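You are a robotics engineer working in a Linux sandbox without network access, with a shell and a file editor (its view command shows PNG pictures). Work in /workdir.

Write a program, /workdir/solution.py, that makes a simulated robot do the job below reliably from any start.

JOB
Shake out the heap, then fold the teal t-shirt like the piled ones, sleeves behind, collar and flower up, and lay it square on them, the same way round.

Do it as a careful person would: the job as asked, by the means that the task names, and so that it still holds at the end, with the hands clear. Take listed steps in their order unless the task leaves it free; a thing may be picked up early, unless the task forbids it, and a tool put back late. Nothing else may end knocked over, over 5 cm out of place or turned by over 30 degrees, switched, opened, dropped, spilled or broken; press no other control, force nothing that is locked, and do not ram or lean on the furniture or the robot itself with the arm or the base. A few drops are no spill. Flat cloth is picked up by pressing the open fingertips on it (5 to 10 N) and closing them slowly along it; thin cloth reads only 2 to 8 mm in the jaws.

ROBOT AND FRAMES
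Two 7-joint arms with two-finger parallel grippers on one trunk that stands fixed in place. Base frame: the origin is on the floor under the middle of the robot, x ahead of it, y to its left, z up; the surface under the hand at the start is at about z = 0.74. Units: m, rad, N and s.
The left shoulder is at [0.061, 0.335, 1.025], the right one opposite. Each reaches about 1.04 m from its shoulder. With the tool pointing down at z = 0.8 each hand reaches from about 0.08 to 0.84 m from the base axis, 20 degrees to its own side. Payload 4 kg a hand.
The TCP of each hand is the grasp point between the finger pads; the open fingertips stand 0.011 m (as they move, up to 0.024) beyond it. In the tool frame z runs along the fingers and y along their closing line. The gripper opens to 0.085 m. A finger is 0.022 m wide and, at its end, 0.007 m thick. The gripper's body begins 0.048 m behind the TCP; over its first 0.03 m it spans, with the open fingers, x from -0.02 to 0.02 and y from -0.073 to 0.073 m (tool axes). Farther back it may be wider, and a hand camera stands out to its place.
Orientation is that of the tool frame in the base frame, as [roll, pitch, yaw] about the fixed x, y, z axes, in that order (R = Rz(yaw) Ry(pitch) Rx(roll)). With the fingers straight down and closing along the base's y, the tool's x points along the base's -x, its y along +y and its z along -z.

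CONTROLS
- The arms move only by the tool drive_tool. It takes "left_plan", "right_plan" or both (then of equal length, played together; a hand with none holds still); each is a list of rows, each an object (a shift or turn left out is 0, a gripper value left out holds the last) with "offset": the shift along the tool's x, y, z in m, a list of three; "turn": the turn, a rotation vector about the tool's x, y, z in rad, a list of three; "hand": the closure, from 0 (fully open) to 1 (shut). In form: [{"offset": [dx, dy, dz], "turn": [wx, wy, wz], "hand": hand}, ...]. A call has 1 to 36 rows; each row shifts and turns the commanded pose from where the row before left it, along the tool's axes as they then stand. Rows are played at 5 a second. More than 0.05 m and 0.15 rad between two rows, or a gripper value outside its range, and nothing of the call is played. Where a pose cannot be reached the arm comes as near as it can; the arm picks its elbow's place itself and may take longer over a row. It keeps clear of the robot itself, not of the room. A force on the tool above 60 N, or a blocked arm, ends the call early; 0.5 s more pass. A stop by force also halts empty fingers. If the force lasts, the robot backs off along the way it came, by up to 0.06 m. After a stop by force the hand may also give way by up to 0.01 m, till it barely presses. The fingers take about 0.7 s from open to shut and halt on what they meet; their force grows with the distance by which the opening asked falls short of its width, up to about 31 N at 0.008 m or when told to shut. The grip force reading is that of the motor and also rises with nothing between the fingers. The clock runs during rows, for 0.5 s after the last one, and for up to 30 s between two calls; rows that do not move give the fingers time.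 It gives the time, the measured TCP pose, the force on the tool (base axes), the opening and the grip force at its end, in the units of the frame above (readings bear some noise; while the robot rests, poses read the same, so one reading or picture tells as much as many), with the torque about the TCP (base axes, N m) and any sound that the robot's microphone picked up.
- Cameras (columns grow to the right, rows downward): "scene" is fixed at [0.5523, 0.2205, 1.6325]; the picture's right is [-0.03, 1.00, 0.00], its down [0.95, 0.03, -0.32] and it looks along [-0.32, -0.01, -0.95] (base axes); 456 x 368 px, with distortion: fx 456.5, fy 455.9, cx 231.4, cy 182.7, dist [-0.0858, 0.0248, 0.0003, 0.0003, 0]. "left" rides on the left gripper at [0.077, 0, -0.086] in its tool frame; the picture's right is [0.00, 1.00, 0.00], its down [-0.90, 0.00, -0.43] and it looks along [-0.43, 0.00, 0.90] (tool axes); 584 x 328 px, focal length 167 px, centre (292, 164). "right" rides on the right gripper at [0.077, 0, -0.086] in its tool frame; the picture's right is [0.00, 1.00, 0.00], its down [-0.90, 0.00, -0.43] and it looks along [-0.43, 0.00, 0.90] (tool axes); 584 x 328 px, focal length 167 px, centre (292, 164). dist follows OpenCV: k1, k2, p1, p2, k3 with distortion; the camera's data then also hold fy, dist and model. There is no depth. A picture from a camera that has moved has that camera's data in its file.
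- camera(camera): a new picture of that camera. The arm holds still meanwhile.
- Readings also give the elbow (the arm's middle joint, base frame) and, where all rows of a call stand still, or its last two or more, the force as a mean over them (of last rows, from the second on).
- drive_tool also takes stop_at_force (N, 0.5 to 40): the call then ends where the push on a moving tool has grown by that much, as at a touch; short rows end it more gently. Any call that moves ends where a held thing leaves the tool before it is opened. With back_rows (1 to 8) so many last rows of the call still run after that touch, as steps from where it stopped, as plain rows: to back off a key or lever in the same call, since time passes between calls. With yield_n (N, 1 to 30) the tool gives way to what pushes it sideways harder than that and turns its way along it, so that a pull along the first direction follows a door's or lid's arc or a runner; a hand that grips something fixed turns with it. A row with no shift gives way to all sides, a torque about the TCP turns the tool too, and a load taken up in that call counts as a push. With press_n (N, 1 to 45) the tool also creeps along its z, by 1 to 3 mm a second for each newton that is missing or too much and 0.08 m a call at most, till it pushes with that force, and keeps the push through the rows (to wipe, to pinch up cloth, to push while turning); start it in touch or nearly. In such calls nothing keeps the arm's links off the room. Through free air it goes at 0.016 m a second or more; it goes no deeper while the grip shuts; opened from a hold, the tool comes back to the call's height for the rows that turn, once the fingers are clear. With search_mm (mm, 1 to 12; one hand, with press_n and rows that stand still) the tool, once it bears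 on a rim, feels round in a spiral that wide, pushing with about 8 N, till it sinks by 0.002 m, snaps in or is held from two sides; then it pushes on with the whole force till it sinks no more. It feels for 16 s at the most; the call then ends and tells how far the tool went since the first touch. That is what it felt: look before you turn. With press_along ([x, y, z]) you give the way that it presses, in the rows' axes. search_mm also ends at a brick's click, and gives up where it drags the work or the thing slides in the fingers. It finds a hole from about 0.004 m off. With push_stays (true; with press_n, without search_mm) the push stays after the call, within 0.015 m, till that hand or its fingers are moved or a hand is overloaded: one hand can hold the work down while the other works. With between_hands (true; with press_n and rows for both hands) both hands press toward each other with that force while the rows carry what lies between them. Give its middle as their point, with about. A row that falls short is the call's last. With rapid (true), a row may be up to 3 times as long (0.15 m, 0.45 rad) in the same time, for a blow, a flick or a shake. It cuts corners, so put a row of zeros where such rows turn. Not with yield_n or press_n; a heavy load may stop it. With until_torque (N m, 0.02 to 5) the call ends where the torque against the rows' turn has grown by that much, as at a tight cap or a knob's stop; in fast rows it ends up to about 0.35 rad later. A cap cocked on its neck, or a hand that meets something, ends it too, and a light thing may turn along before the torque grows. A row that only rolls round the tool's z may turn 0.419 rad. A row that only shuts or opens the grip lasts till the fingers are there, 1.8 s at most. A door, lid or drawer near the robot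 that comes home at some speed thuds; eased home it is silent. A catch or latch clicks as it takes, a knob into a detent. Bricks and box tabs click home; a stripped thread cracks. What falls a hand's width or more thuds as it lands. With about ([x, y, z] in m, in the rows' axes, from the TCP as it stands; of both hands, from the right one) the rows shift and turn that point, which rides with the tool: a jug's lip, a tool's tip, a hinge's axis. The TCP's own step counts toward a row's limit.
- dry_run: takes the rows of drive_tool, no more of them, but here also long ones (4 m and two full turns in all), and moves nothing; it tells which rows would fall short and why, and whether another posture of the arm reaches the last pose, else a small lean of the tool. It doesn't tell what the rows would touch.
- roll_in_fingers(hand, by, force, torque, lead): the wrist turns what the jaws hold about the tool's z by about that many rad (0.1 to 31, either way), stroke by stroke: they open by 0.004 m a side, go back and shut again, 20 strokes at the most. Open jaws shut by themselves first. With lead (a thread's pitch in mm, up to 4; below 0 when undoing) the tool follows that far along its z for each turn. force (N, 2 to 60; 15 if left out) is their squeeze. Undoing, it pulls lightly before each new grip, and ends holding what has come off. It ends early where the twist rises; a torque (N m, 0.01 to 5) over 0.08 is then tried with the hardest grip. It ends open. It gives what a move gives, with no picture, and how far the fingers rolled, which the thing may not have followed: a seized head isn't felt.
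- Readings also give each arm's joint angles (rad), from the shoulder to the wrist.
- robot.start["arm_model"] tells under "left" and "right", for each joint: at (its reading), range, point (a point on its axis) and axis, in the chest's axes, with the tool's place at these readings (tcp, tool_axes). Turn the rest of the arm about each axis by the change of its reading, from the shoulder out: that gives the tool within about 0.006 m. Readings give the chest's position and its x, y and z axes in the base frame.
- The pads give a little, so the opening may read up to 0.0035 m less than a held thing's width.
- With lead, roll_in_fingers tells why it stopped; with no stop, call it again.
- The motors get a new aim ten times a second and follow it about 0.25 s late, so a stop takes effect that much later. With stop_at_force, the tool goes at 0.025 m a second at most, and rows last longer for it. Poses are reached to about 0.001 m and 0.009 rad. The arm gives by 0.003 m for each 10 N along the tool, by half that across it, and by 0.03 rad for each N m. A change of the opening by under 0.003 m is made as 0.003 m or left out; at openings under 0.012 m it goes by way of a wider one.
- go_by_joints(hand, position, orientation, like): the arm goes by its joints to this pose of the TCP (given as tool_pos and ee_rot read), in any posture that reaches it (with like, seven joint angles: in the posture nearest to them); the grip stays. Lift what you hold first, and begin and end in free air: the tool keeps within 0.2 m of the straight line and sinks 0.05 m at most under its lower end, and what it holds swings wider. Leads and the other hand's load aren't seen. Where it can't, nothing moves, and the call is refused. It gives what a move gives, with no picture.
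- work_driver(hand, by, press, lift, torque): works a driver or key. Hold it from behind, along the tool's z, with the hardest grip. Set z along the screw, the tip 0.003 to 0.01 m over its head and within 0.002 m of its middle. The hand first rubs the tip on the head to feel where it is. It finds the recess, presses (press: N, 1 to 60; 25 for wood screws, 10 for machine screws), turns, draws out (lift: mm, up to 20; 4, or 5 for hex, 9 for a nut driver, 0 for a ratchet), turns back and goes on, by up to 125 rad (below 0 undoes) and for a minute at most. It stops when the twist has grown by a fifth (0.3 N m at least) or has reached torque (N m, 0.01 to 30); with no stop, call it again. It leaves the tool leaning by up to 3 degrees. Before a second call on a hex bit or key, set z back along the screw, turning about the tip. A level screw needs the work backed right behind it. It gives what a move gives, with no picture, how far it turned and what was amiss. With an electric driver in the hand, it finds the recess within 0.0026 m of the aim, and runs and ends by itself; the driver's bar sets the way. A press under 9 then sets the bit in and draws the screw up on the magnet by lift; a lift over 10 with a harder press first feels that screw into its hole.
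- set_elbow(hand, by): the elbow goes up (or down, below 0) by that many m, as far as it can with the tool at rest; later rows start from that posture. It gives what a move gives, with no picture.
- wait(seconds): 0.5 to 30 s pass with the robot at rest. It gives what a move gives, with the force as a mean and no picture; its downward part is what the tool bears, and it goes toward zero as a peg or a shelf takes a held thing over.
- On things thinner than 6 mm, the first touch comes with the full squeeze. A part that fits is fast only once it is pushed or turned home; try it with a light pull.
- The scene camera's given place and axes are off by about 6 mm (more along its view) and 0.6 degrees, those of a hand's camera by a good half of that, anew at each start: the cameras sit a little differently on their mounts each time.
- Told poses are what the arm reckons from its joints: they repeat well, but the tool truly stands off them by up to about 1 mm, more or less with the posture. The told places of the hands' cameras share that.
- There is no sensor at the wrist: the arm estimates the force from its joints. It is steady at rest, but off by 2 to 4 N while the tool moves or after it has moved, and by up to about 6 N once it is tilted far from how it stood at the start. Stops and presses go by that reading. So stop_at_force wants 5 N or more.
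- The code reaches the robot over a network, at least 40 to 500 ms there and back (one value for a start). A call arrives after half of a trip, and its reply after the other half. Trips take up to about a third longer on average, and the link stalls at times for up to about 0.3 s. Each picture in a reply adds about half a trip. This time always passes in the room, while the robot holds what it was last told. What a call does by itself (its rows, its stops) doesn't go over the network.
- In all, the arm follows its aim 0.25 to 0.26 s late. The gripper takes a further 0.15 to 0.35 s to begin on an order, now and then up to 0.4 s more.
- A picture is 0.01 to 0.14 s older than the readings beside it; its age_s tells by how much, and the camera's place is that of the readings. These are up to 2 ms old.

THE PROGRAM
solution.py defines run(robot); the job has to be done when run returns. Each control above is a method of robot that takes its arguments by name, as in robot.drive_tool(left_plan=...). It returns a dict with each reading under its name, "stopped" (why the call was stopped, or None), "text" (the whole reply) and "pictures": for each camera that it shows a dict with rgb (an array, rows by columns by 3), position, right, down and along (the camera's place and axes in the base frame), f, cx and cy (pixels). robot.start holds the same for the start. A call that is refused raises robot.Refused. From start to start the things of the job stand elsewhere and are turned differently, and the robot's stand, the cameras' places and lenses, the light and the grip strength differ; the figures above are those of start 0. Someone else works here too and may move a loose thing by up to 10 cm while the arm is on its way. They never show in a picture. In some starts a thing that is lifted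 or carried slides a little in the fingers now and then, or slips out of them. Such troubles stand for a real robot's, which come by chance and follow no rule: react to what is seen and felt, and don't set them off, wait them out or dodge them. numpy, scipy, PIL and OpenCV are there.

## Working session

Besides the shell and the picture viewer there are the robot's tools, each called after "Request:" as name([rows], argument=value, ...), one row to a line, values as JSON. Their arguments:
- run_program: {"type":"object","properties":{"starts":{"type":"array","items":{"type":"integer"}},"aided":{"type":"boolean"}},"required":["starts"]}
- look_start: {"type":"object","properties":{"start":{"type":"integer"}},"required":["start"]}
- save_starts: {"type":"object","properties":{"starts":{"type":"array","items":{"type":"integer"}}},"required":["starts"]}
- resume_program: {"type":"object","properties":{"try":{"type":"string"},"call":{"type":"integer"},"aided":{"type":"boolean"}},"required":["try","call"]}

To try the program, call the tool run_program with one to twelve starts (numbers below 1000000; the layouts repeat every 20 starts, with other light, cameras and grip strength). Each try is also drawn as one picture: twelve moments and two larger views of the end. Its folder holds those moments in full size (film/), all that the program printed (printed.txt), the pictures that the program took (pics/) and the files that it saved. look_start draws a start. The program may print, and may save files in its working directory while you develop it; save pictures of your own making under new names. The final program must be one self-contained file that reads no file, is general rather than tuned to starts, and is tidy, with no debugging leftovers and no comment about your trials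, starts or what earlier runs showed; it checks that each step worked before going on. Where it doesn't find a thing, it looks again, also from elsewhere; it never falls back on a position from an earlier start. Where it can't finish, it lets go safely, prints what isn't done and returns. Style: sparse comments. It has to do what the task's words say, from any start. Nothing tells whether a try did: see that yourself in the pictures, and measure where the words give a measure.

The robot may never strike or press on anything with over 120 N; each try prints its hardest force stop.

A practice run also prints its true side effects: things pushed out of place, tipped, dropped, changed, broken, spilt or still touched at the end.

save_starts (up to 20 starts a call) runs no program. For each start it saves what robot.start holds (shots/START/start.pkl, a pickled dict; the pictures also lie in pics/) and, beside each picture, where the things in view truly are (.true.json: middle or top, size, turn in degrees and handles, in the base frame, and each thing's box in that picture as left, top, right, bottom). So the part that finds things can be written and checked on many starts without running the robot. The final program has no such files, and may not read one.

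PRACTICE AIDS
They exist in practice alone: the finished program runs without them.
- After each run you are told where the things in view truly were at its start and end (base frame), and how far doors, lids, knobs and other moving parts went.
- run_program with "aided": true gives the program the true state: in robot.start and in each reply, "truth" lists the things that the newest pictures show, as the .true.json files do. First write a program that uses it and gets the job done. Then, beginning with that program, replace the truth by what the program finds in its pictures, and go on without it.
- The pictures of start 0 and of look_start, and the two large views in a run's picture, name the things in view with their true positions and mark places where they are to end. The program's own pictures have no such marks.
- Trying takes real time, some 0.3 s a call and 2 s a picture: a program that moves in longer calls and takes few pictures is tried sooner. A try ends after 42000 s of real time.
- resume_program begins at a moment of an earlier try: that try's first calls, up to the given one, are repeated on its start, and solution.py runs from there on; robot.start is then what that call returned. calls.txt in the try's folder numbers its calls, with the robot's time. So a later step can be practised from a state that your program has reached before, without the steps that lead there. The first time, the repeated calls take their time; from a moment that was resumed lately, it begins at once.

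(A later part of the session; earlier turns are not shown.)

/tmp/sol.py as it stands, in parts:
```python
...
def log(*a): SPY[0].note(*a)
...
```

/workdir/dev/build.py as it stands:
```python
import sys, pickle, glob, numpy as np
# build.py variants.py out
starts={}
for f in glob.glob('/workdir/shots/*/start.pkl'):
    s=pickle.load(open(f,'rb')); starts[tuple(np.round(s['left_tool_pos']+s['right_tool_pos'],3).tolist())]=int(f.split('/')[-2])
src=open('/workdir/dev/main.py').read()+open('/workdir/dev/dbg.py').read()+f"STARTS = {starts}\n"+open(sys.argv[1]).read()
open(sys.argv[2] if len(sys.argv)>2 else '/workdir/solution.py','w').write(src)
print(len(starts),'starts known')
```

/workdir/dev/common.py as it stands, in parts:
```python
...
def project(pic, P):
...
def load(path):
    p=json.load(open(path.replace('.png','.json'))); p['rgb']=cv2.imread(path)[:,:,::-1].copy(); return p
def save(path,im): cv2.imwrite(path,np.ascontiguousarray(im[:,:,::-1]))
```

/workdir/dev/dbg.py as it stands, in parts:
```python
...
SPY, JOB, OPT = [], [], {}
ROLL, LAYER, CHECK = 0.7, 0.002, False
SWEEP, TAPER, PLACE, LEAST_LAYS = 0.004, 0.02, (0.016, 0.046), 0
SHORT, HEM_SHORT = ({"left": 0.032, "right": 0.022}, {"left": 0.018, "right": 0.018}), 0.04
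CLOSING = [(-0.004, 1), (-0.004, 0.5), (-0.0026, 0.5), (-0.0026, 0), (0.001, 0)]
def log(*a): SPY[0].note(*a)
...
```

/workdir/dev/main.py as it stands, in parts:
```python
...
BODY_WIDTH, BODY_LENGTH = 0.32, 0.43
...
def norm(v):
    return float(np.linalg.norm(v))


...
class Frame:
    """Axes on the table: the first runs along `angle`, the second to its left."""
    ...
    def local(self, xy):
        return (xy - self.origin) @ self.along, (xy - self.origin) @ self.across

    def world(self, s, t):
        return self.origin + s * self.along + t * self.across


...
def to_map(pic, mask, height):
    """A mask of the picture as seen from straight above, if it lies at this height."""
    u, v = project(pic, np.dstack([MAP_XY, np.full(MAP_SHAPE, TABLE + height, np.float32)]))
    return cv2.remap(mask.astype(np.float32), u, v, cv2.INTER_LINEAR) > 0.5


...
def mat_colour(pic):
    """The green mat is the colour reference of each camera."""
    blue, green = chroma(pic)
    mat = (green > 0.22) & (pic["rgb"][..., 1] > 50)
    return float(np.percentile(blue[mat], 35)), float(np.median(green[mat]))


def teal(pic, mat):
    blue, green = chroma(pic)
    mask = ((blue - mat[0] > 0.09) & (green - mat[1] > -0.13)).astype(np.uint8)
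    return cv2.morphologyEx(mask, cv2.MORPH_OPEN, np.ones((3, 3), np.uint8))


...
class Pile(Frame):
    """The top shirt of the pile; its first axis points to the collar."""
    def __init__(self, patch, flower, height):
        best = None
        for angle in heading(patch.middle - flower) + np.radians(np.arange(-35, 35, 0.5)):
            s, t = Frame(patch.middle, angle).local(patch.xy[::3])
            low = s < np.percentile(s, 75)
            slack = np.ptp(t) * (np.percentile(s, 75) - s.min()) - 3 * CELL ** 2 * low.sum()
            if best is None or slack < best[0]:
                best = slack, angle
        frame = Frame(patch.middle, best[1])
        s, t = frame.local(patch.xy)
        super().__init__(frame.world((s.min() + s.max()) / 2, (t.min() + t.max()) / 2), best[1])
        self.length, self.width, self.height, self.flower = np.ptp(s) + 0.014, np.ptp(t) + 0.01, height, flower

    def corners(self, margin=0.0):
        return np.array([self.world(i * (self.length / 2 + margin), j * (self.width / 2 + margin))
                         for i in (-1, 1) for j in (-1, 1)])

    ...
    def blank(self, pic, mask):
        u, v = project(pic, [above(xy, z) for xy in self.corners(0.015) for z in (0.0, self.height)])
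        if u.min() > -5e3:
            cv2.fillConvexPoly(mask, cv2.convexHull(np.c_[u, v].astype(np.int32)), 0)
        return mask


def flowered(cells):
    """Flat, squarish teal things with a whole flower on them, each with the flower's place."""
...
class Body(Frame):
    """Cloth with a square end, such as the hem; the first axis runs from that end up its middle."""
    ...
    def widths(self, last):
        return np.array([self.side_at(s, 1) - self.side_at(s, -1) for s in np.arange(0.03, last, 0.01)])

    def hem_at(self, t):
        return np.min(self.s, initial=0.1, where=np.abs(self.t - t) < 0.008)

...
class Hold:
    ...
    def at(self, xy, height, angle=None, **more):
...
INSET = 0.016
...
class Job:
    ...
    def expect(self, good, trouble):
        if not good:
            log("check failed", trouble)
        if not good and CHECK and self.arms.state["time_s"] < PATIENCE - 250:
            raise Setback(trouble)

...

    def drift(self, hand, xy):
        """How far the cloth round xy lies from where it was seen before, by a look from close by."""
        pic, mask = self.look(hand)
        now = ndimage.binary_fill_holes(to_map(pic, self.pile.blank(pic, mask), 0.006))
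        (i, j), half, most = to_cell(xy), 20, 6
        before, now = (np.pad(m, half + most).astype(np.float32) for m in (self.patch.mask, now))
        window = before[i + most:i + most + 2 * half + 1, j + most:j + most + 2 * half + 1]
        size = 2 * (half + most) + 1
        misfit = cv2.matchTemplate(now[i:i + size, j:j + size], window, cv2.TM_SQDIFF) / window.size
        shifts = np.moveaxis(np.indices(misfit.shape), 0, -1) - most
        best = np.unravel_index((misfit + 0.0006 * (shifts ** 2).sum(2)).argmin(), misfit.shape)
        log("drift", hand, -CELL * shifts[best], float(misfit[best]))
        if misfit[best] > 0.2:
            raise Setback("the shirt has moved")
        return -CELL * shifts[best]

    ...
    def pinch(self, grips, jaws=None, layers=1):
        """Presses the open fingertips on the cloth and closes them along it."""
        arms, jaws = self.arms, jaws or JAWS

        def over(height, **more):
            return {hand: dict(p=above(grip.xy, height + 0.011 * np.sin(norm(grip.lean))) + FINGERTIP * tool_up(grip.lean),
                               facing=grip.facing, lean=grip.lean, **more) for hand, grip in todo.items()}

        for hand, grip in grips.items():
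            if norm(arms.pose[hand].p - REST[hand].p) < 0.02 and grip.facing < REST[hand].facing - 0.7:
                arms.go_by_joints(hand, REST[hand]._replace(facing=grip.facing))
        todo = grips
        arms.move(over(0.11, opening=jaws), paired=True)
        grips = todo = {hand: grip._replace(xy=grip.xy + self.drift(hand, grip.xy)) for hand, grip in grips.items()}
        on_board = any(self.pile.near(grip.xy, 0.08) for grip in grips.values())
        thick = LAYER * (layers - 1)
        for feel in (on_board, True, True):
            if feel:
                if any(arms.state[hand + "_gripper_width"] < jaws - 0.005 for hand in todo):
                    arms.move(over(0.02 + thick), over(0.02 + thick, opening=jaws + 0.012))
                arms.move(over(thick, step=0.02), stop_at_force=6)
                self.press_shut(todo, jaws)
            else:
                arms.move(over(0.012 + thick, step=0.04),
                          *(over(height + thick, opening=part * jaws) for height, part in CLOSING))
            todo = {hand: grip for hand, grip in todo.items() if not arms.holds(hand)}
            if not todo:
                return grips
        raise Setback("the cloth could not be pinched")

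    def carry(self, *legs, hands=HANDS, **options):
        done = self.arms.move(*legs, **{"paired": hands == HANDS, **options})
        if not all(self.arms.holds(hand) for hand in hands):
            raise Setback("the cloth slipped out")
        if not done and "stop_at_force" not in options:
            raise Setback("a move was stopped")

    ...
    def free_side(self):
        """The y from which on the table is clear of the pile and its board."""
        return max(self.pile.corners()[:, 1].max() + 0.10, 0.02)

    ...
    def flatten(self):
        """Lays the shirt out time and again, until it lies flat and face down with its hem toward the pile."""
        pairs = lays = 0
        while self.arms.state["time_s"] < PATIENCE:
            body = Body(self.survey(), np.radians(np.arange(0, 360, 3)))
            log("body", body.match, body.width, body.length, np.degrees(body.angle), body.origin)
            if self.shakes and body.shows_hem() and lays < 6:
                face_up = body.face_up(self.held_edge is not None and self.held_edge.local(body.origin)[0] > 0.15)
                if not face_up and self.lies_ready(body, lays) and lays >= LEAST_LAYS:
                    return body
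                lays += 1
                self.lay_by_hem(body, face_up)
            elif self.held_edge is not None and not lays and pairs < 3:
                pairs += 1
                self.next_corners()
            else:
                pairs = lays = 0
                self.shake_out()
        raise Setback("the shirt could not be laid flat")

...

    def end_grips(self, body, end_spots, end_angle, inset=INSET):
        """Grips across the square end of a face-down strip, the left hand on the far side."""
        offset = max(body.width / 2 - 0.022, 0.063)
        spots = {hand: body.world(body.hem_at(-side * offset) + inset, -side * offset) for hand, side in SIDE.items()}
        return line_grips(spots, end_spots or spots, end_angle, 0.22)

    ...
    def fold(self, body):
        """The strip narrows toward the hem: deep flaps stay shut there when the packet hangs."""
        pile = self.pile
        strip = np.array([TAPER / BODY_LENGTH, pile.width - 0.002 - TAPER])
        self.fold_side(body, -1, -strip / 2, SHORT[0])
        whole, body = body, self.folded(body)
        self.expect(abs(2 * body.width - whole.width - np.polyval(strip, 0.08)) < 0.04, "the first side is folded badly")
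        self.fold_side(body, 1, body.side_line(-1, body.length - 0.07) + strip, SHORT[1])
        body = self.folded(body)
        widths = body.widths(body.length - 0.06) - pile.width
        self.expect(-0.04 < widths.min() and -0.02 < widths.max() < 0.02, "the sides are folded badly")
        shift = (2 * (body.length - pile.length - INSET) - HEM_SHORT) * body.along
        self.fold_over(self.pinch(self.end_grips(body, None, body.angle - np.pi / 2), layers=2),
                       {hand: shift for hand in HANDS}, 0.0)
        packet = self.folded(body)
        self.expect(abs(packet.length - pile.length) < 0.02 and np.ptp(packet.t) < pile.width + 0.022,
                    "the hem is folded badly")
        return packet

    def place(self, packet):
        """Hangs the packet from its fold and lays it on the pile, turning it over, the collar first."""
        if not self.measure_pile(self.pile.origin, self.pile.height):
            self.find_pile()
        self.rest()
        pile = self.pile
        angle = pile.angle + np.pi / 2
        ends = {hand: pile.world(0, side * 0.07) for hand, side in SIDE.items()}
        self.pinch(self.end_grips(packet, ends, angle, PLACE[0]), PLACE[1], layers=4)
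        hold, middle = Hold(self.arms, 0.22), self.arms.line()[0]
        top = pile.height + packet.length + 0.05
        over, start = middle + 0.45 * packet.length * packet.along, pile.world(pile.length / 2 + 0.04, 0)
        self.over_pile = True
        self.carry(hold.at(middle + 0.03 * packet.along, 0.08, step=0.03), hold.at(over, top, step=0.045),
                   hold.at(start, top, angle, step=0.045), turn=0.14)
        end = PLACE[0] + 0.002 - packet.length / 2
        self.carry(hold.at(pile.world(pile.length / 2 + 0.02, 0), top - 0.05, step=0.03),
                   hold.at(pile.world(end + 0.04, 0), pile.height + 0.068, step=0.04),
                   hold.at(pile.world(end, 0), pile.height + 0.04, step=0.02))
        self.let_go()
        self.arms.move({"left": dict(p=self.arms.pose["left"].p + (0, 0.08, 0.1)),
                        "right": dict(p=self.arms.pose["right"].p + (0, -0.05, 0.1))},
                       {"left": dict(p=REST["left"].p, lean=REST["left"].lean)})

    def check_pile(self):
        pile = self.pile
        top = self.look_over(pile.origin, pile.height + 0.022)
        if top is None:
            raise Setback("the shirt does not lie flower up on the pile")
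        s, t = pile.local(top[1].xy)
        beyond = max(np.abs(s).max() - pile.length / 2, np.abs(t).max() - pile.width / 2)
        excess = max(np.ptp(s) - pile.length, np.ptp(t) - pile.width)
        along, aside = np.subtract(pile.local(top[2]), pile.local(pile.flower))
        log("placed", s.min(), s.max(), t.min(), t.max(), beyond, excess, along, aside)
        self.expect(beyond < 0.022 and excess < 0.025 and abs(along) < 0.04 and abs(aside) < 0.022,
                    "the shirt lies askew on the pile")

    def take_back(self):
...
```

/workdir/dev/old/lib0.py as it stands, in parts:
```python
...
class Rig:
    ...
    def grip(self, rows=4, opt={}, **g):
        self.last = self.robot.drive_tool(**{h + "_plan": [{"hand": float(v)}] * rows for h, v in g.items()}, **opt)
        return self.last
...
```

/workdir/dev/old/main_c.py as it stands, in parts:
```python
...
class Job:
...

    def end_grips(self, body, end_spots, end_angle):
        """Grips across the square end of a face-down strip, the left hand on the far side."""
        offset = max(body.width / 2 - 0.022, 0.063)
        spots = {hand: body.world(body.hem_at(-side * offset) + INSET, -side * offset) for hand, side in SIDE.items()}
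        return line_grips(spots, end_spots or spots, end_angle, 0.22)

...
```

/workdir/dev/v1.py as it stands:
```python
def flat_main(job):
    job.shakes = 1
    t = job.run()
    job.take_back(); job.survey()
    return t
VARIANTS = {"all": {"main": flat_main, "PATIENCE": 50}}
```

View /workdir/runs/011_start118/film.png

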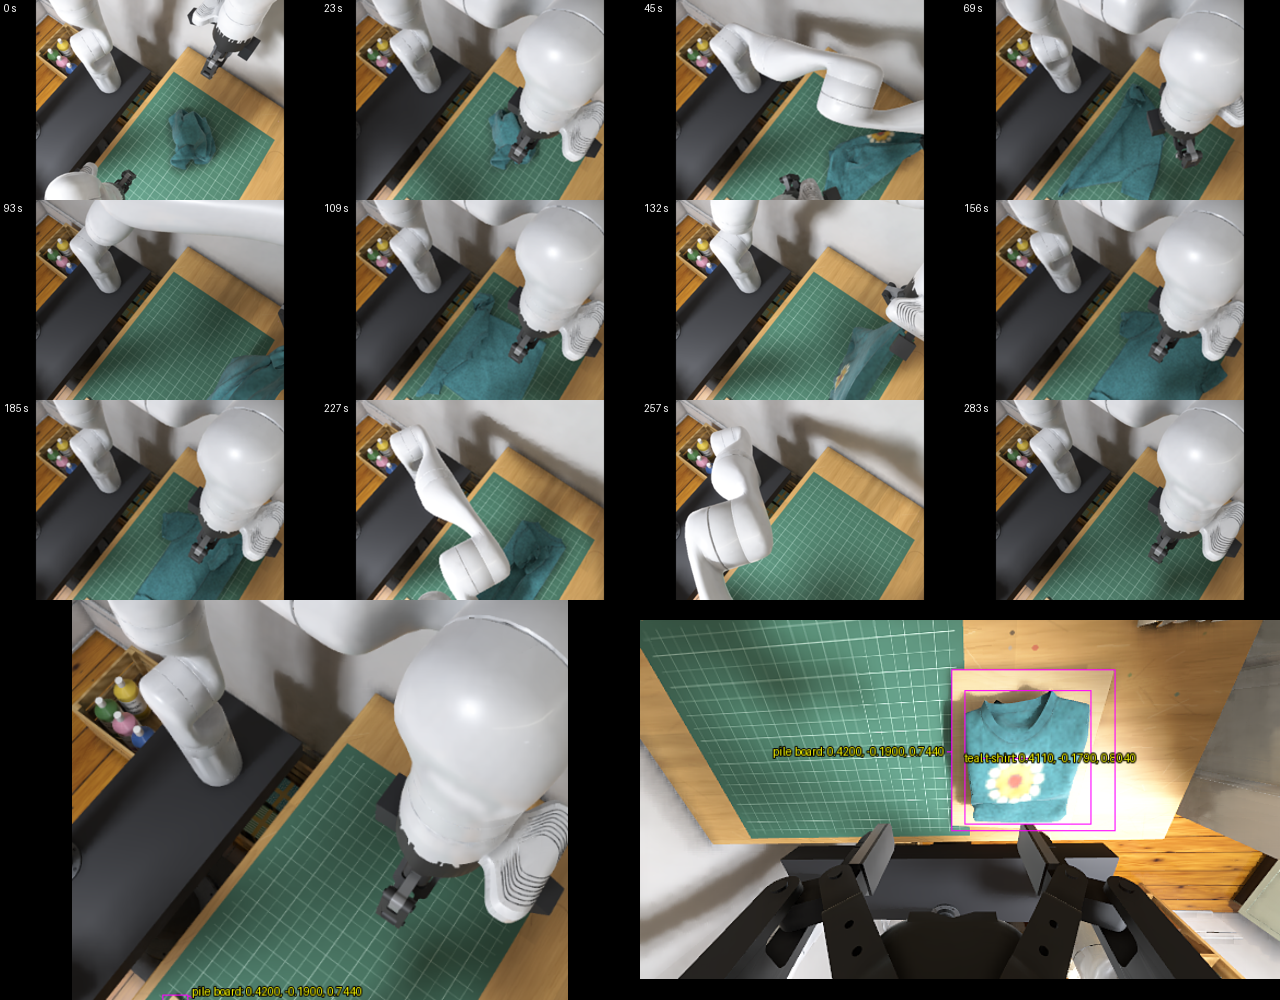

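```bash
cd /workdir && grep -E "camera right" runs/011_start118/log.txt | tail -4 | cut -c1-70; python3 - <<'EOF'
import cv2,numpy as np,re
rows=[]
for d in ['011_start118','011_start110','011_start111','009_start13']:
    L=[l for l in open(f'runs/{d}/log.txt') if 'camera right' in l]
    a=[l for l in L if re.search(r'place\]',l)][-1]; b=[l for l in L if 'check_pile' in l][0]
    ia=cv2.imread(f'runs/{d}/c{int(a.split()[0]):03d}_right.png'); ib=cv2.imread(f'runs/{d}/c{int(b.split()[0]):03d}_right.png')
    f=lambda im:np.clip(im*(130/np.percentile(im[...,1],45)),0,255).astype('u1')
    rows.append(np.vstack([cv2.resize(f(ia[0:260,200:420]),(440,520),interpolation=cv2.INTER_CUBIC),cv2.resize(f(ib[90:240,222:362]),(440,470),interpolation=cv2.INTER_CUBIC)]))
cv2.imwrite('/tmp/a.png',np.hstack(rows))
EOF
```

```text
123 t=249.8 rt=4610 [place/pinch] camera right own=[[0.537, 0.415, 0.7
126 t=256.9 rt=4944 [place] camera right own=[[0.558, -0.16, 0.838], [
129 t=260.5 rt=5225 [place] camera right own=[[0.506, -0.142, 0.798], 
133 t=269.7 rt=5386 [check_pile/look_over] camera right own=[[0.507, -
```

View /tmp/a.png

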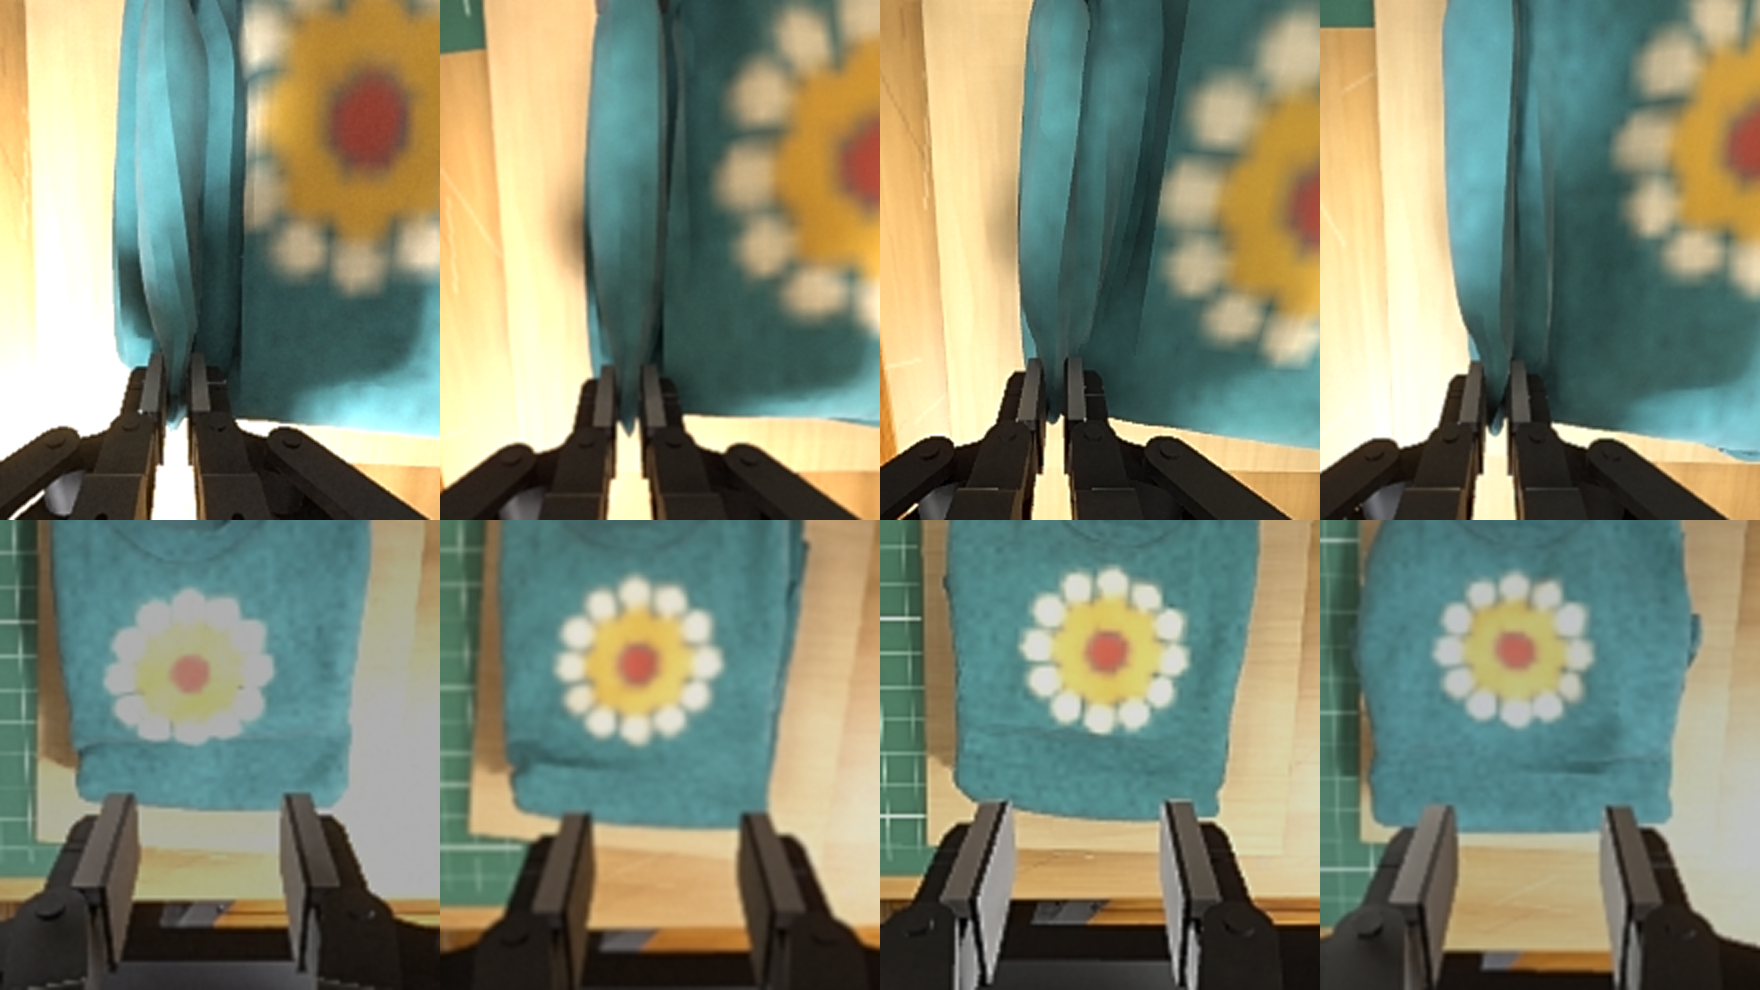

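```bash
cd /workdir && for d in runs/011_start{110,111,115,116,117,118} runs/009_start{2,5,12,13}; do echo $d; sed '/FETCH TEST/,$d' $d/log.txt | grep '^# drift' | tail -8 | awk '{printf "%s%s%s ", substr($3,1,1),$4,$5} END {print ""}'; done
```

```text
runs/011_start110
l[0.002,0.004] r[-0.0,-0.0] l[-0.002,-0.0] r[-0.002,-0.0] l[-0.004,0.002] r[-0.002,-0.002] l[-0.0,-0.002] r[-0.002,0.002] 
runs/011_start111
l[-0.002,-0.0] r[-0.002,0.002] l[-0.0,-0.0] r[-0.006,-0.0] l[-0.002,-0.002] r[0.002,-0.0] l[-0.002,-0.002] r[-0.0,0.004] 
runs/011_start115
l[-0.004,0.006] r[-0.0,0.01] l[-0.008,0.01] r[-0.002,0.008] l[-0.002,-0.0] r[0.002,0.006] l[-0.0,-0.0] r[-0.002,0.012] 
runs/011_start116
l[-0.002,-0.0] r[-0.002,-0.0] l[-0.004,-0.002] r[-0.006,-0.002] l[-0.0,-0.004] r[-0.002,-0.002] l[-0.002,-0.002] r[-0.006,0.002] 
runs/011_start117
l[-0.002,0.006] r[-0.012,0.002] l[-0.004,0.004] r[-0.012,0.002] l[-0.002,-0.002] r[-0.008,-0.0] l[-0.002,-0.002] r[-0.01,0.002] 
runs/011_start118
l[-0.004,0.002] r[-0.004,0.002] l[-0.006,-0.002] r[-0.002,-0.002] l[0.002,-0.002] r[0.004,-0.002] l[-0.002,-0.004] r[0.002,-0.0] 
runs/009_start2
l[-0.01,0.002] r[0.006,0.004] l[-0.01,-0.0] r[0.002,-0.0] l[-0.002,-0.0] r[-0.002,-0.004] l[-0.0,-0.0] r[-0.006,-0.0] 
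runs/009_start5
l[0.004,-0.002] r[0.006,0.002] l[-0.002,-0.0] r[0.004,-0.004] l[-0.002,-0.002] r[0.006,-0.004] l[-0.0,-0.002] r[0.002,-0.0] 
runs/009_start12
l[0.002,0.002] r[-0.004,-0.0] l[-0.002,-0.004] r[-0.006,-0.002] l[-0.002,-0.0] r[-0.004,-0.0] l[-0.006,-0.0] r[-0.004,0.004] 
runs/009_start13
l[0.006,-0.0] r[-0.0,0.002] l[0.002,-0.0] r[-0.0,-0.0] l[-0.004,-0.002] r[0.004,0.004] l[-0.004,-0.0] r[0.004,0.006] 
```

```bash
cd /workdir && cat dev/common.py | head -40; cat > dev/tpile.py <<'EOF'
import sys,glob,re,json; sys.path.insert(0,'/workdir/dev')
import numpy as np, cv2
from common import load
ns={}; exec(open('/workdir/dev/main.py').read(),ns); ns['log']=lambda *a:None
globals().update({k:v for k,v in ns.items() if not k.startswith('__')})
E=[]
for d in sys.argv[1:]:
    fs=sorted(glob.glob(d+'/c*_right.png')); mat=mat_colour(load(fs[0]))
    h=float(re.findall(r'# pile \[.*\] \S+ \S+ \S+ (\S+)',open(d+'/log.txt').read())[0])
    for f in fs:
        p=load(f)
        if 'measure_pile' not in p['tag']: continue
        allp=[t for t in (p.get('truth') or []) if t['name'].startswith('folded')]
        if not allp: continue
        tr=max(allp,key=lambda t:t['centre'][2]); T=Frame(tr['centre'][:2],np.radians(tr['yaw']+90))
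        for hh in (h,):
            fl=flowered(to_map(p,teal(p,mat),hh)); pa,flower=min(fl,key=lambda x:norm(x[1]-T.origin)); P=Pile(pa,flower,hh)
            s,t=T.local(pa.xy)
            e=np.r_[T.local(P.origin),T.local(flower),s.min(),s.max(),t.min(),t.max(),np.degrees(P.angle-T.angle)/1000]*1000; E.append(e)
            print(d[5:],hh,np.round(e).astype(int))
print(np.mean(E,0).round(1),np.std(E,0).round(1))
EOF
python3 dev/tpile.py runs/011_start* runs/009_start*
```

```text
import cv2, numpy as np, json, pickle
def project(pic, P):
    P=np.asarray(P,float); d=P-np.asarray(pic['position'])
    z=d@np.asarray(pic['along']); zz=np.maximum(z,1e-3)
    x=d@np.asarray(pic['right'])/zz; y=d@np.asarray(pic['down'])/zz
    ok=z>1e-3
    if pic.get('dist') is not None:
        k1,k2,p1,p2,k3=pic['dist']; r2=x*x+y*y
        ok&=r2<1.0
        g=1+k1*r2+k2*r2**2+k3*r2**3
        x,y=x*g+2*p1*x*y+p2*(r2+2*x*x), y*g+p1*(r2+2*y*y)+2*p2*x*y
    u=pic['f']*x+pic['cx']; v=pic.get('fy',pic['f'])*y+pic['cy']
    return np.where(ok,u,-1e4),np.where(ok,v,-1e4)
def ortho(pic,z=0.74,x0=0.1,x1=1.0,y0=-0.7,y1=0.8,res=0.002):
    X,Y=np.meshgrid(np.arange(x1,x0,-res),np.arange(y1,y0,-res),indexing='ij')
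    u,v=project(pic,np.dstack([X,Y,np.full_like(X,z)]))
    return cv2.remap(pic['rgb'],u.astype('f4'),v.astype('f4'),cv2.INTER_CUBIC)
def grid(im,x0=0.1,x1=1.0,y0=-0.7,y1=0.8,res=0.002):
    im=im.copy()
    for x in np.arange(np.ceil(x0*10)/10,x1,0.1):
        r=int(round((x1-x)/res)); im[r:r+1,::4]=(255,0,0); cv2.putText(im,f'{x:.1f}',(0,r),0,0.4,(255,255,0))
    for y in np.arange(np.ceil(y0*10)/10,y1,0.1):
        c=int(round((y1-y)/res)); im[::4,c:c+1]=(255,0,0); cv2.putText(im,f'{y:.1f}',(c,12),0,0.4,(255,255,0))
    return im
def load(path):
    p=json.load(open(path.replace('.png','.json'))); p['rgb']=cv2.imread(path)[:,:,::-1].copy(); return p
def save(path,im): cv2.imwrite(path,np.ascontiguousarray(im[:,:,::-1]))
011_start110 0.043 [  -4    0  -30    1 -110  100  -91   88   -1]
011_start110 0.043 [  -4    0  -31    1 -110  100  -90   87   -1]
011_start111 0.046 [  -1    3  -25    5 -106  105  -86   93    1]
011_start111 0.046 [   0    4  -25    6 -105  105  -85   93    0]
011_start115 0.044 [   1    3  -25    5 -104  105  -88   91   -1]
011_start115 0.044 [   0    4  -26    5 -105  105  -86   91   -1]
011_start116 0.041 [  -6    5  -30    6 -111   99  -85   94   -1]
011_start116 0.041 [  -5    5  -30    7 -111  101  -84   95    0]
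011_start117 0.048 [  -1   -2  -27    2 -106  105  -91   89    1]
011_start117 0.048 [   0    2  -26    2 -106  105  -90   89   -2]
011_start118 0.043 [   1    4  -24    7 -104  106  -85   93    0]
011_start118 0.043 [   1    2  -24    6 -104  106  -84   93    2]
009_start12 0.05 [  -4    7  -30    7 -110   99  -83   94   -2]
009_start12 0.05 [  -5    4  -30    6 -109  101  -83   94    2]
009_start13 0.043 [   0    3  -26    6 -106  105  -85   93    1]
009_start13 0.043 [  -1    3  -26    6 -106  103  -85   93    0]
009_start2 0.043 [   0   -4  -26   -3 -106  106  -95   85   -1]
009_start2 0.043 [   0   -5  -26   -3 -106  106  -94   85    0]
009_start4 0.045 [   2    1  -22    2 -103  107  -88   90    0]
009_start5 0.036 [  -1    0  -27    1 -108  104  -91   88   -2]
009_start5 0.036 [  -2    1  -28    2 -108  103  -90   88   -2]
009_start8 0.046 [   1    0  -24    1 -104  106  -91   90   -1]
[  -1.2    1.7  -26.8    3.5 -106.7  103.7  -87.7   90.6   -0.3] [2.3 2.9 2.4 3.  2.4 2.4 3.4 3.  1.1]
```

```bash
cd /workdir && python3 - <<'EOF'
import sys,glob; sys.path.insert(0,'/workdir/dev')
from common import *
ims=[]
for d in ['011_start111','011_start117','009_start2']:
    f=[f for f in sorted(glob.glob(f'runs/{d}/c*_right.png')) if 'measure_pile' in load(f)['tag']][0]; p=load(f)
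    allp=[t for t in p['truth'] if t['name'].startswith('folded') or 'board' in t['name']]
    print([{k:v for k,v in t.items() if k!='box'} for t in allp])
    pile=max(allp,key=lambda t:t['centre'][2]); c=np.array(pile['centre'][:2]); a=np.radians(pile['yaw']+90)
    res=0.0006; S,T=np.meshgrid(np.arange(0.16,-0.16,-res),np.arange(0.14,-0.14,-res),indexing='ij'); u=np.array([np.cos(a),np.sin(a)]); v=np.array([-u[1],u[0]])
    P=c+S[...,None]*u+T[...,None]*v; U,V=project(p,np.dstack([P,np.full_like(S,0.781)]))
    im=cv2.remap(p['rgb'],U.astype('f4'),V.astype('f4'),cv2.INTER_CUBIC); im=np.clip(im*(135/np.percentile(im[150:300,130:250,1],40)),0,255).astype('u1')
    px=lambda s,t:(int((0.14-t)/res),int((0.16-s)/res))
    cv2.rectangle(im,px(0.1145,0.0945),px(-0.1145,-0.0945),(255,255,0),1); ims.append(im)
save('/tmp/a.png',np.hstack(ims))
EOF
```

```text
[{'name': 'folded teal t-shirt', 'centre': [0.42, -0.208, 0.78], 'size': [0.189, 0.229, 0.021], 'yaw': -91.0, 'tilt': 0, 'foot_top_z': [0.77, 0.791]}, {'name': 'folded teal t-shirt', 'centre': [0.419, -0.218, 0.759], 'size': [0.189, 0.229, 0.021], 'yaw': -93.0, 'tilt': 0, 'foot_top_z': [0.747, 0.771]}, {'name': 'pile board', 'centre': [0.419, -0.213, 0.744], 'size': [0.28, 0.32, 0.009], 'yaw': -92.0, 'tilt': 0, 'foot_top_z': [0.74, 0.749]}]
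[{'name': 'folded teal t-shirt', 'centre': [0.433, -0.221, 0.78], 'size': [0.189, 0.229, 0.021], 'yaw': -83.0, 'tilt': 0, 'foot_top_z': [0.77, 0.791]}, {'name': 'folded teal t-shirt', 'centre': [0.435, -0.225, 0.759], 'size': [0.189, 0.229, 0.021], 'yaw': -86.0, 'tilt': 0, 'foot_top_z': [0.747, 0.771]}, {'name': 'pile board', 'centre': [0.432, -0.226, 0.744], 'size': [0.28, 0.32, 0.009], 'yaw': -85.0, 'tilt': 0, 'foot_top_z': [0.74, 0.749]}]
[{'name': 'folded teal t-shirt', 'centre': [0.445, -0.301, 0.78], 'size': [0.189, 0.229, 0.021], 'yaw': -86.0, 'tilt': 0, 'foot_top_z': [0.77, 0.791]}, {'name': 'folded teal t-shirt', 'centre': [0.447, -0.307, 0.759], 'size': [0.189, 0.229, 0.021], 'yaw': -88.0, 'tilt': 0, 'foot_top_z': [0.747, 0.771]}, {'name': 'pile board', 'centre': [0.444, -0.306, 0.744], 'size': [0.28, 0.32, 0.009], 'yaw': -87.0, 'tilt': 0, 'foot_top_z': [0.74, 0.749]}]
```

View /tmp/a.png

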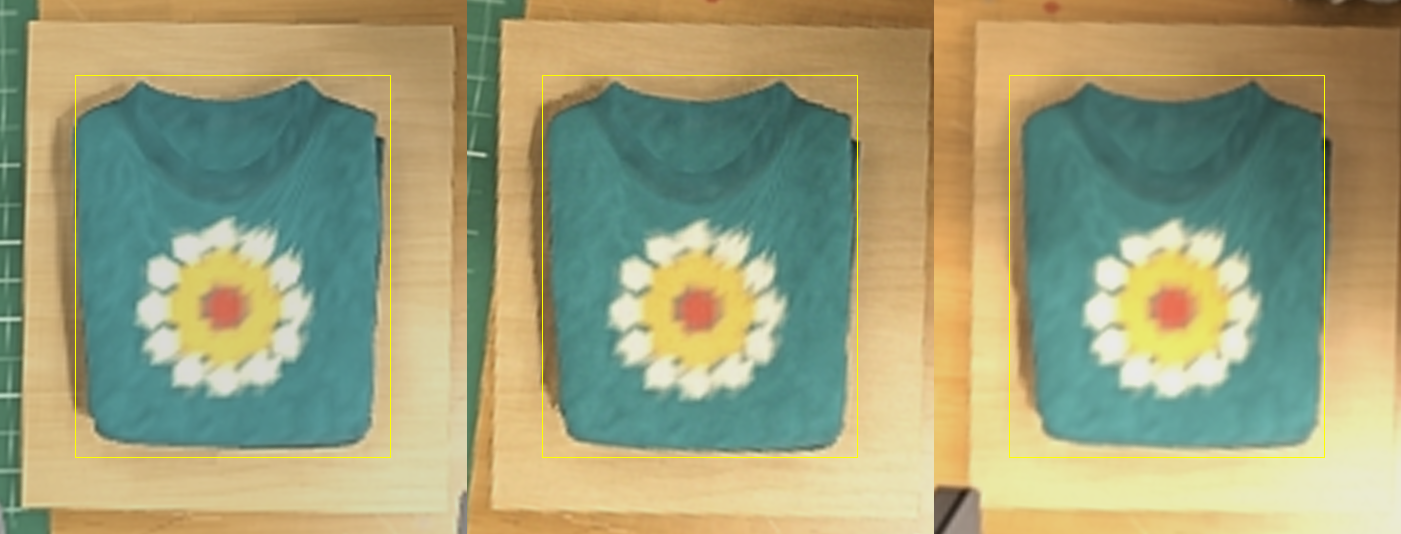

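```bash
cd /workdir && python3 - <<'EOF'
import cv2,numpy as np,re
rows=[]
for d in ['011_start118','011_start110','011_start111','011_start116','011_start117','009_start2']:
    L=[l for l in open(f'runs/{d}/log.txt') if 'camera right' in l]
    P=[l for l in L if re.search(r'place/pinch\]',l)][-1:]+[l for l in L if re.search(r'place\]',l)]
    f=lambda im:np.clip(im*(130/np.percentile(im[...,1],45)),0,255).astype('u1')
    rows.append(np.vstack([cv2.resize(f(cv2.imread(f'runs/{d}/c{int(a.split()[0]):03d}_right.png')[30:230,222:362]),(300,400),interpolation=cv2.INTER_CUBIC) for a in P]))
cv2.imwrite('/tmp/a.png',np.hstack(rows))
EOF
```

```text
(no output)
```

View /tmp/a.png

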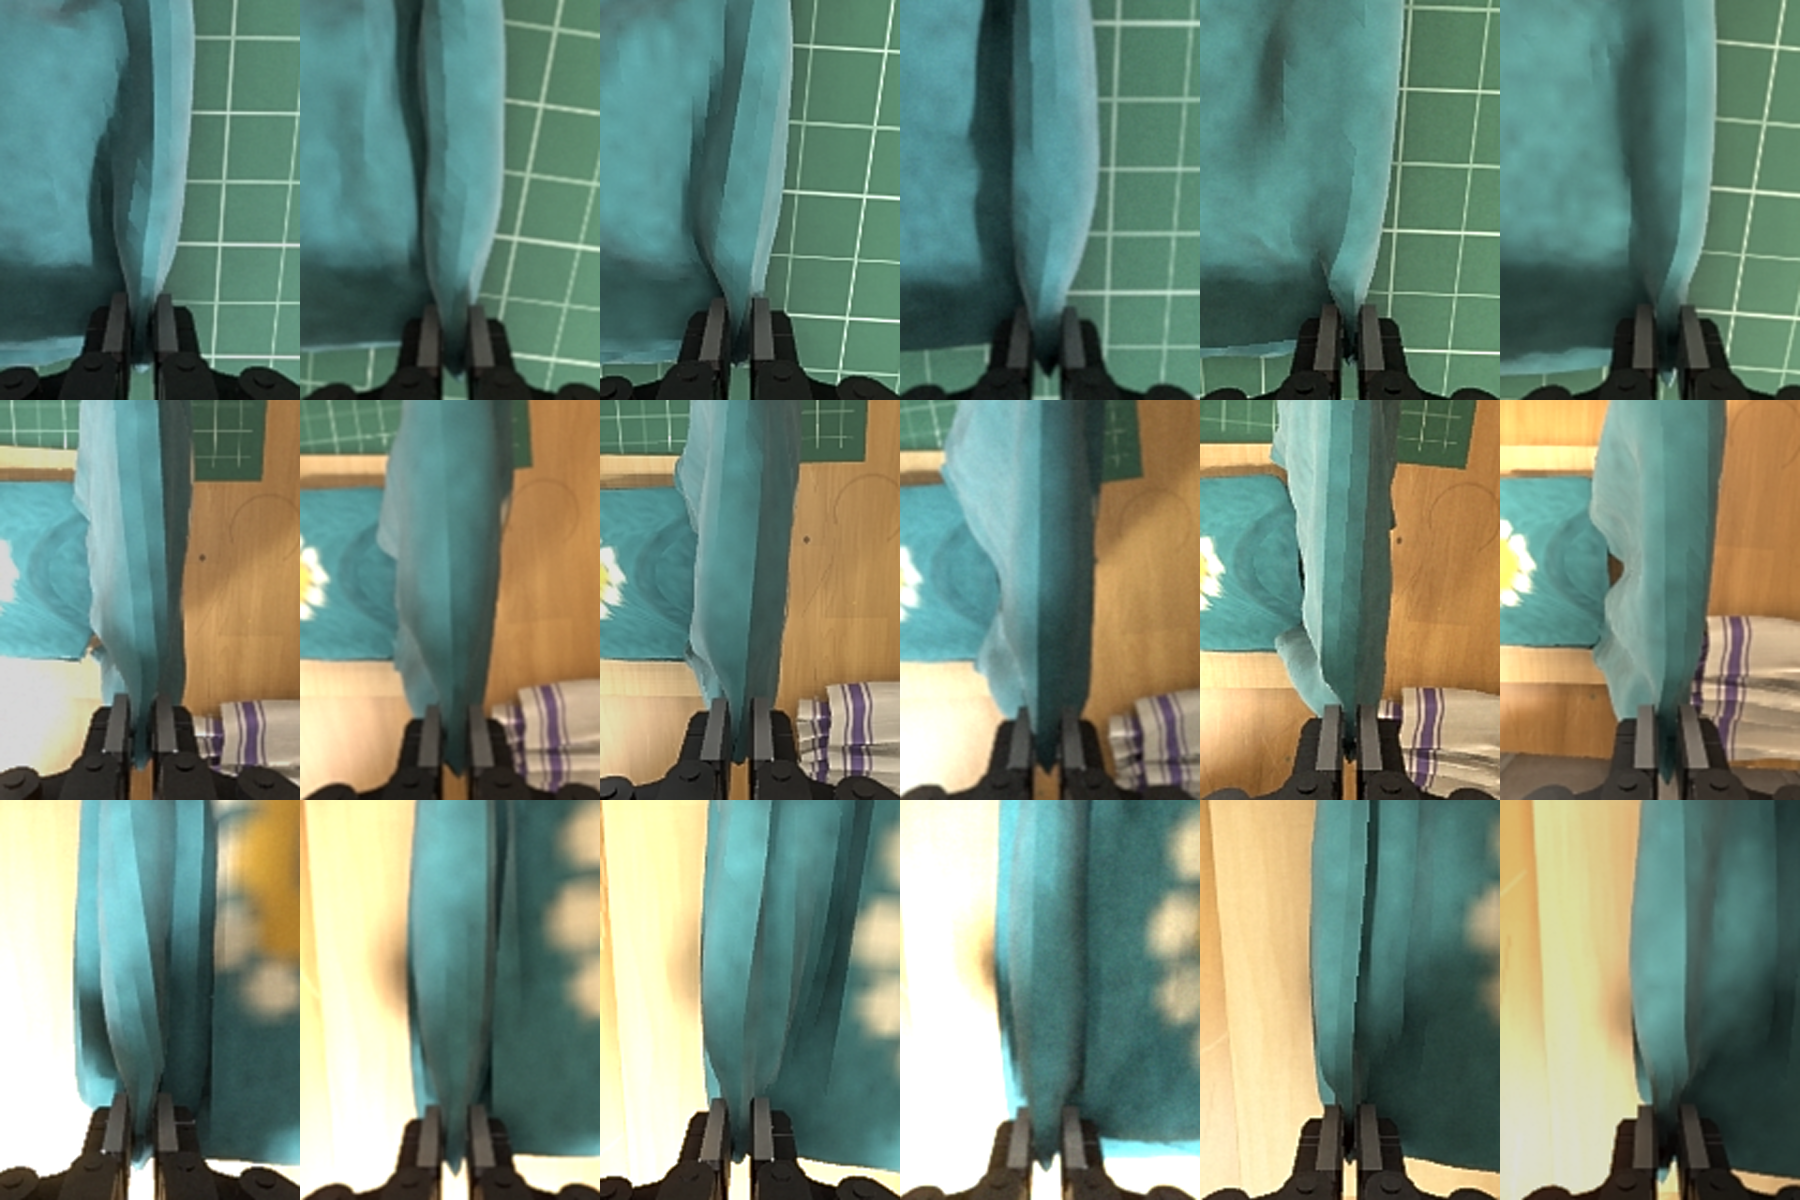

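```bash
cd /workdir/dev && python3 - <<'EOF'
s=open('main.py').read()
def rep(a,b,n=1):
    global s
    assert s.count(a)==n,(s.count(a),a)
    s=s.replace(a,b)
rep("np.ptp(s) + 0.014, np.ptp(t) + 0.01, height","np.ptp(s) + 0.006, np.ptp(t) + 0.003, height")
rep("self.corners(0.015)","self.corners(0.019)")
rep("self.pile.corners()[:, 1].max() + 0.10, 0.02","self.pile.corners()[:, 1].max() + 0.105, 0.02")
rep('''    def hem_at(self, t):''','''    def bulge(self):
        return np.ptp(self.t) - np.median(self.widths(self.length - 0.04))

    def hem_at(self, t):''')
rep("strip = np.array([TAPER / BODY_LENGTH, pile.width - 0.002 - TAPER])","strip = np.array([0.02, pile.width - NARROW])")
rep('''"""The strip narrows toward the hem: deep flaps stay shut there when the packet hangs."""''','''"""The strip is made a little narrow, as its flaps loosen when the packet hangs."""''')
rep("self.expect(-0.04 < widths.min() and -0.02 < widths.max() < 0.02,","self.expect(-0.035 < widths.min() and -0.02 < widths.max() < 0.018,")
rep("self.expect(abs(packet.length - pile.length) < 0.02 and np.ptp(packet.t) < pile.width + 0.022,","self.expect(abs(packet.length - pile.length) < 0.018 and np.ptp(packet.t) < pile.width + 0.025,")
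rep('''    def end_grips(self, body, end_spots, end_angle, inset=INSET):''','''    def end_grips(self, body, end_spots, end_angle):''')
rep('''body.hem_at(-side * offset) + inset, -side * offset)''','''body.hem_at(-side * offset) + INSET, -side * offset)''')
rep('''        self.pinch(self.end_grips(packet, ends, angle, PLACE[0]), PLACE[1], layers=4)''','''        self.pinch(self.end_grips(packet, ends, angle), PLACE_JAWS, layers=4)''')
rep('''        end = PLACE[0] + 0.002 - packet.length / 2
        self.carry(hold.at(pile.world(pile.length / 2 + 0.02, 0), top - 0.05, step=0.03),
                   hold.at(pile.world(end + 0.04, 0), pile.height + 0.068, step=0.04),
                   hold.at(pile.world(end, 0), pile.height + 0.04, step=0.02))
''','''        end = DROP[0] - packet.length / 2
        self.carry(hold.at(pile.world(pile.length / 2 + 0.028, -0.004), top - 0.05, step=0.03),
                   hold.at(pile.world(end + 0.04, -0.004), pile.height + DROP[1] + 0.018, step=0.04),
                   hold.at(pile.world(end, -0.004), pile.height + DROP[1], step=0.02))
''')
rep("pile.world(pile.length / 2 + 0.04, 0)","pile.world(pile.length / 2 + 0.045, 0)")
rep('''    def drift(self, hand, xy):''','''    def drift(self, hand, xy, height):''')
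rep("self.pile.blank(pic, mask), 0.006))\n        (i, j)","self.pile.blank(pic, mask), height))\n        (i, j)")
rep("self.drift(hand, grip.xy))","self.drift(hand, grip.xy, 0.003 + 0.003 * layers))")
rep('''        log("placed", s.min(), s.max(), t.min(), t.max(), beyond, excess, along, aside)
        self.expect(beyond < 0.022 and excess < 0.025 and abs(along) < 0.04 and abs(aside) < 0.022,
                    "the shirt lies askew on the pile")
''','''        body = Body(top[1], [pile.angle])
        log("placed", s.min(), s.max(), t.min(), t.max(), "beyond", beyond, "excess", excess, along, aside, "bulge", body.bulge(), np.degrees(body.angle - pile.angle))
        self.expect(beyond < 0.022 and excess < 0.023 and body.bulge() < 0.02 and abs(along) < 0.04 and abs(aside) < 0.022,
                    "the shirt lies askew on the pile")
''')
rep(" and lays >= LEAST_LAYS","")
open('main.py','w').write(s)
d=open('dbg.py').read()
a=d.index('ROLL, LAYER'); b=d.index('CLOSING =')
d=d[:a]+'''ROLL, LAYER, CHECK = 0.7, 0.002, True
SWEEP, NARROW, PLACE_JAWS, DROP = 0.004, 0.014, 0.046, (0.025, 0.062)
SHORT, HEM_SHORT = ({"left": 0.032, "right": 0.022}, {"left": 0.018, "right": 0.018}), 0.04
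'''+d[b:]
open('dbg.py','w').write(d)
EOF
cat > tfin.py <<'EOF'
import sys,glob,re,json; sys.path.insert(0,'/workdir/dev')
import numpy as np, cv2
from common import load
ns={}; exec(open('/workdir/dev/main.py').read(),ns); ns['log']=lambda *a:None
globals().update({k:v for k,v in ns.items() if not k.startswith('__')})
for d in sys.argv[1:]:
    fs=sorted(glob.glob(d+'/c*_right.png')); mat=mat_colour(load(fs[0]))
    h=float(re.findall(r'# pile \[.*\] \S+ \S+ \S+ (\S+)',open(d+'/log.txt').read())[0])
    for f in fs:
        p=load(f)
        if 'measure_pile' in p['tag']: pile=Pile(*flowered(to_map(p,teal(p,mat),h))[0],h)
        if 'check_pile' in p['tag']:
            pa,fl=flowered(to_map(p,teal(p,mat),h+0.022))[0]; s,t=pile.local(pa.xy); b=Body(pa,[pile.angle])
            print(d[5:],np.round([pile.length,pile.width,max(np.abs(s).max()-pile.length/2,np.abs(t).max()-pile.width/2),np.ptp(s)-pile.length,np.ptp(t)-pile.width,b.bulge(),b.match,np.degrees(b.angle-pile.angle)],3))
EOF
cd .. && python3 dev/tfin.py runs/011_start* runs/009_start{2,5,12,13}
```

```text
011_start110 [0.217 0.181 0.011 0.018 0.004 0.007 0.933 1.324]
011_start111 [ 0.216  0.181  0.007  0.012  0.007  0.009  0.939 -2.143]
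011_start115 [0.216 0.18  0.031 0.028 0.035 0.019 0.892 2.33 ]
011_start116 [ 0.218  0.182  0.016  0.005  0.009  0.005  0.948 -2.15 ]
011_start117 [0.218 0.182 0.022 0.022 0.033 0.016 0.924 1.588]
011_start118 [0.216 0.179 0.012 0.002 0.013 0.007 0.935 0.045]
009_start2 [0.218 0.181 0.015 0.025 0.011 0.004 0.957 0.621]
009_start5 [ 0.218  0.181  0.02   0.025  0.029  0.007  0.939 -0.324]
009_start12 [0.214 0.18  0.028 0.038 0.026 0.008 0.936 1.862]
009_start13 [ 0.216  0.181  0.032  0.027  0.039  0.024  0.925 -0.515]
```

Request:
save_starts(starts=[100,101,103,107,114,119])

```text
shots/100: start.pkl, pics/000_scene.true.json, pics/000_right.true.json, pics/000_left.true.json
shots/101: start.pkl, pics/000_scene.true.json, pics/000_right.true.json, pics/000_left.true.json
shots/103: start.pkl, pics/000_scene.true.json, pics/000_right.true.json, pics/000_left.true.json
shots/107: start.pkl, pics/000_scene.true.json, pics/000_right.true.json, pics/000_left.true.json
shots/114: start.pkl, pics/000_scene.true.json, pics/000_right.true.json, pics/000_left.true.json
shots/119: start.pkl, pics/000_scene.true.json, pics/000_right.true.json, pics/000_left.true.json
```

```bash
cd /workdir/dev && sed -i 's/body.bulge() < 0.02 /body.bulge() < 0.017 /' main.py && cat > v5.py <<'EOF'
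VARIANTS = {"all": dict(real=13000), 100: dict(), 101: dict(DROP=(0.031, 0.075)), 103: dict(DROP=(0.021, 0.054)),
            107: dict(PLACE_JAWS=0.052), 114: dict(DROP=(0.031, 0.075), PLACE_JAWS=0.052), 119: dict()}
EOF
python3 build.py v1.py /tmp/sol.py && cd /tmp/s1 && (SOL=/tmp/sol.py INIT=flat ANG=0 timeout 550 python3 /workdir/dev/sim.py 6) 2>&1 | tail -3; grep '^#' /tmp/sim/start6/log.txt | cut -c1-190 | grep -v drift | tail -5; cd /workdir/dev; python3 build.py v5.py
```

```text
32 starts known
end: the shirt does not lie flower up on the pile
seed 6 t=134 awake=36 real=29 edges(mm) near 23 far -78 right -428 left 377 top 32 neck [-0.027  0.392]
# pile [0.437, -0.25] -8.966 0.22 0.175 0.052
# setback the shirt does not lie flower up on the pile
# pile seen None
# pile seen [-0.0, 0.0]
# END the shirt does not lie flower up on the pile
32 starts known
```

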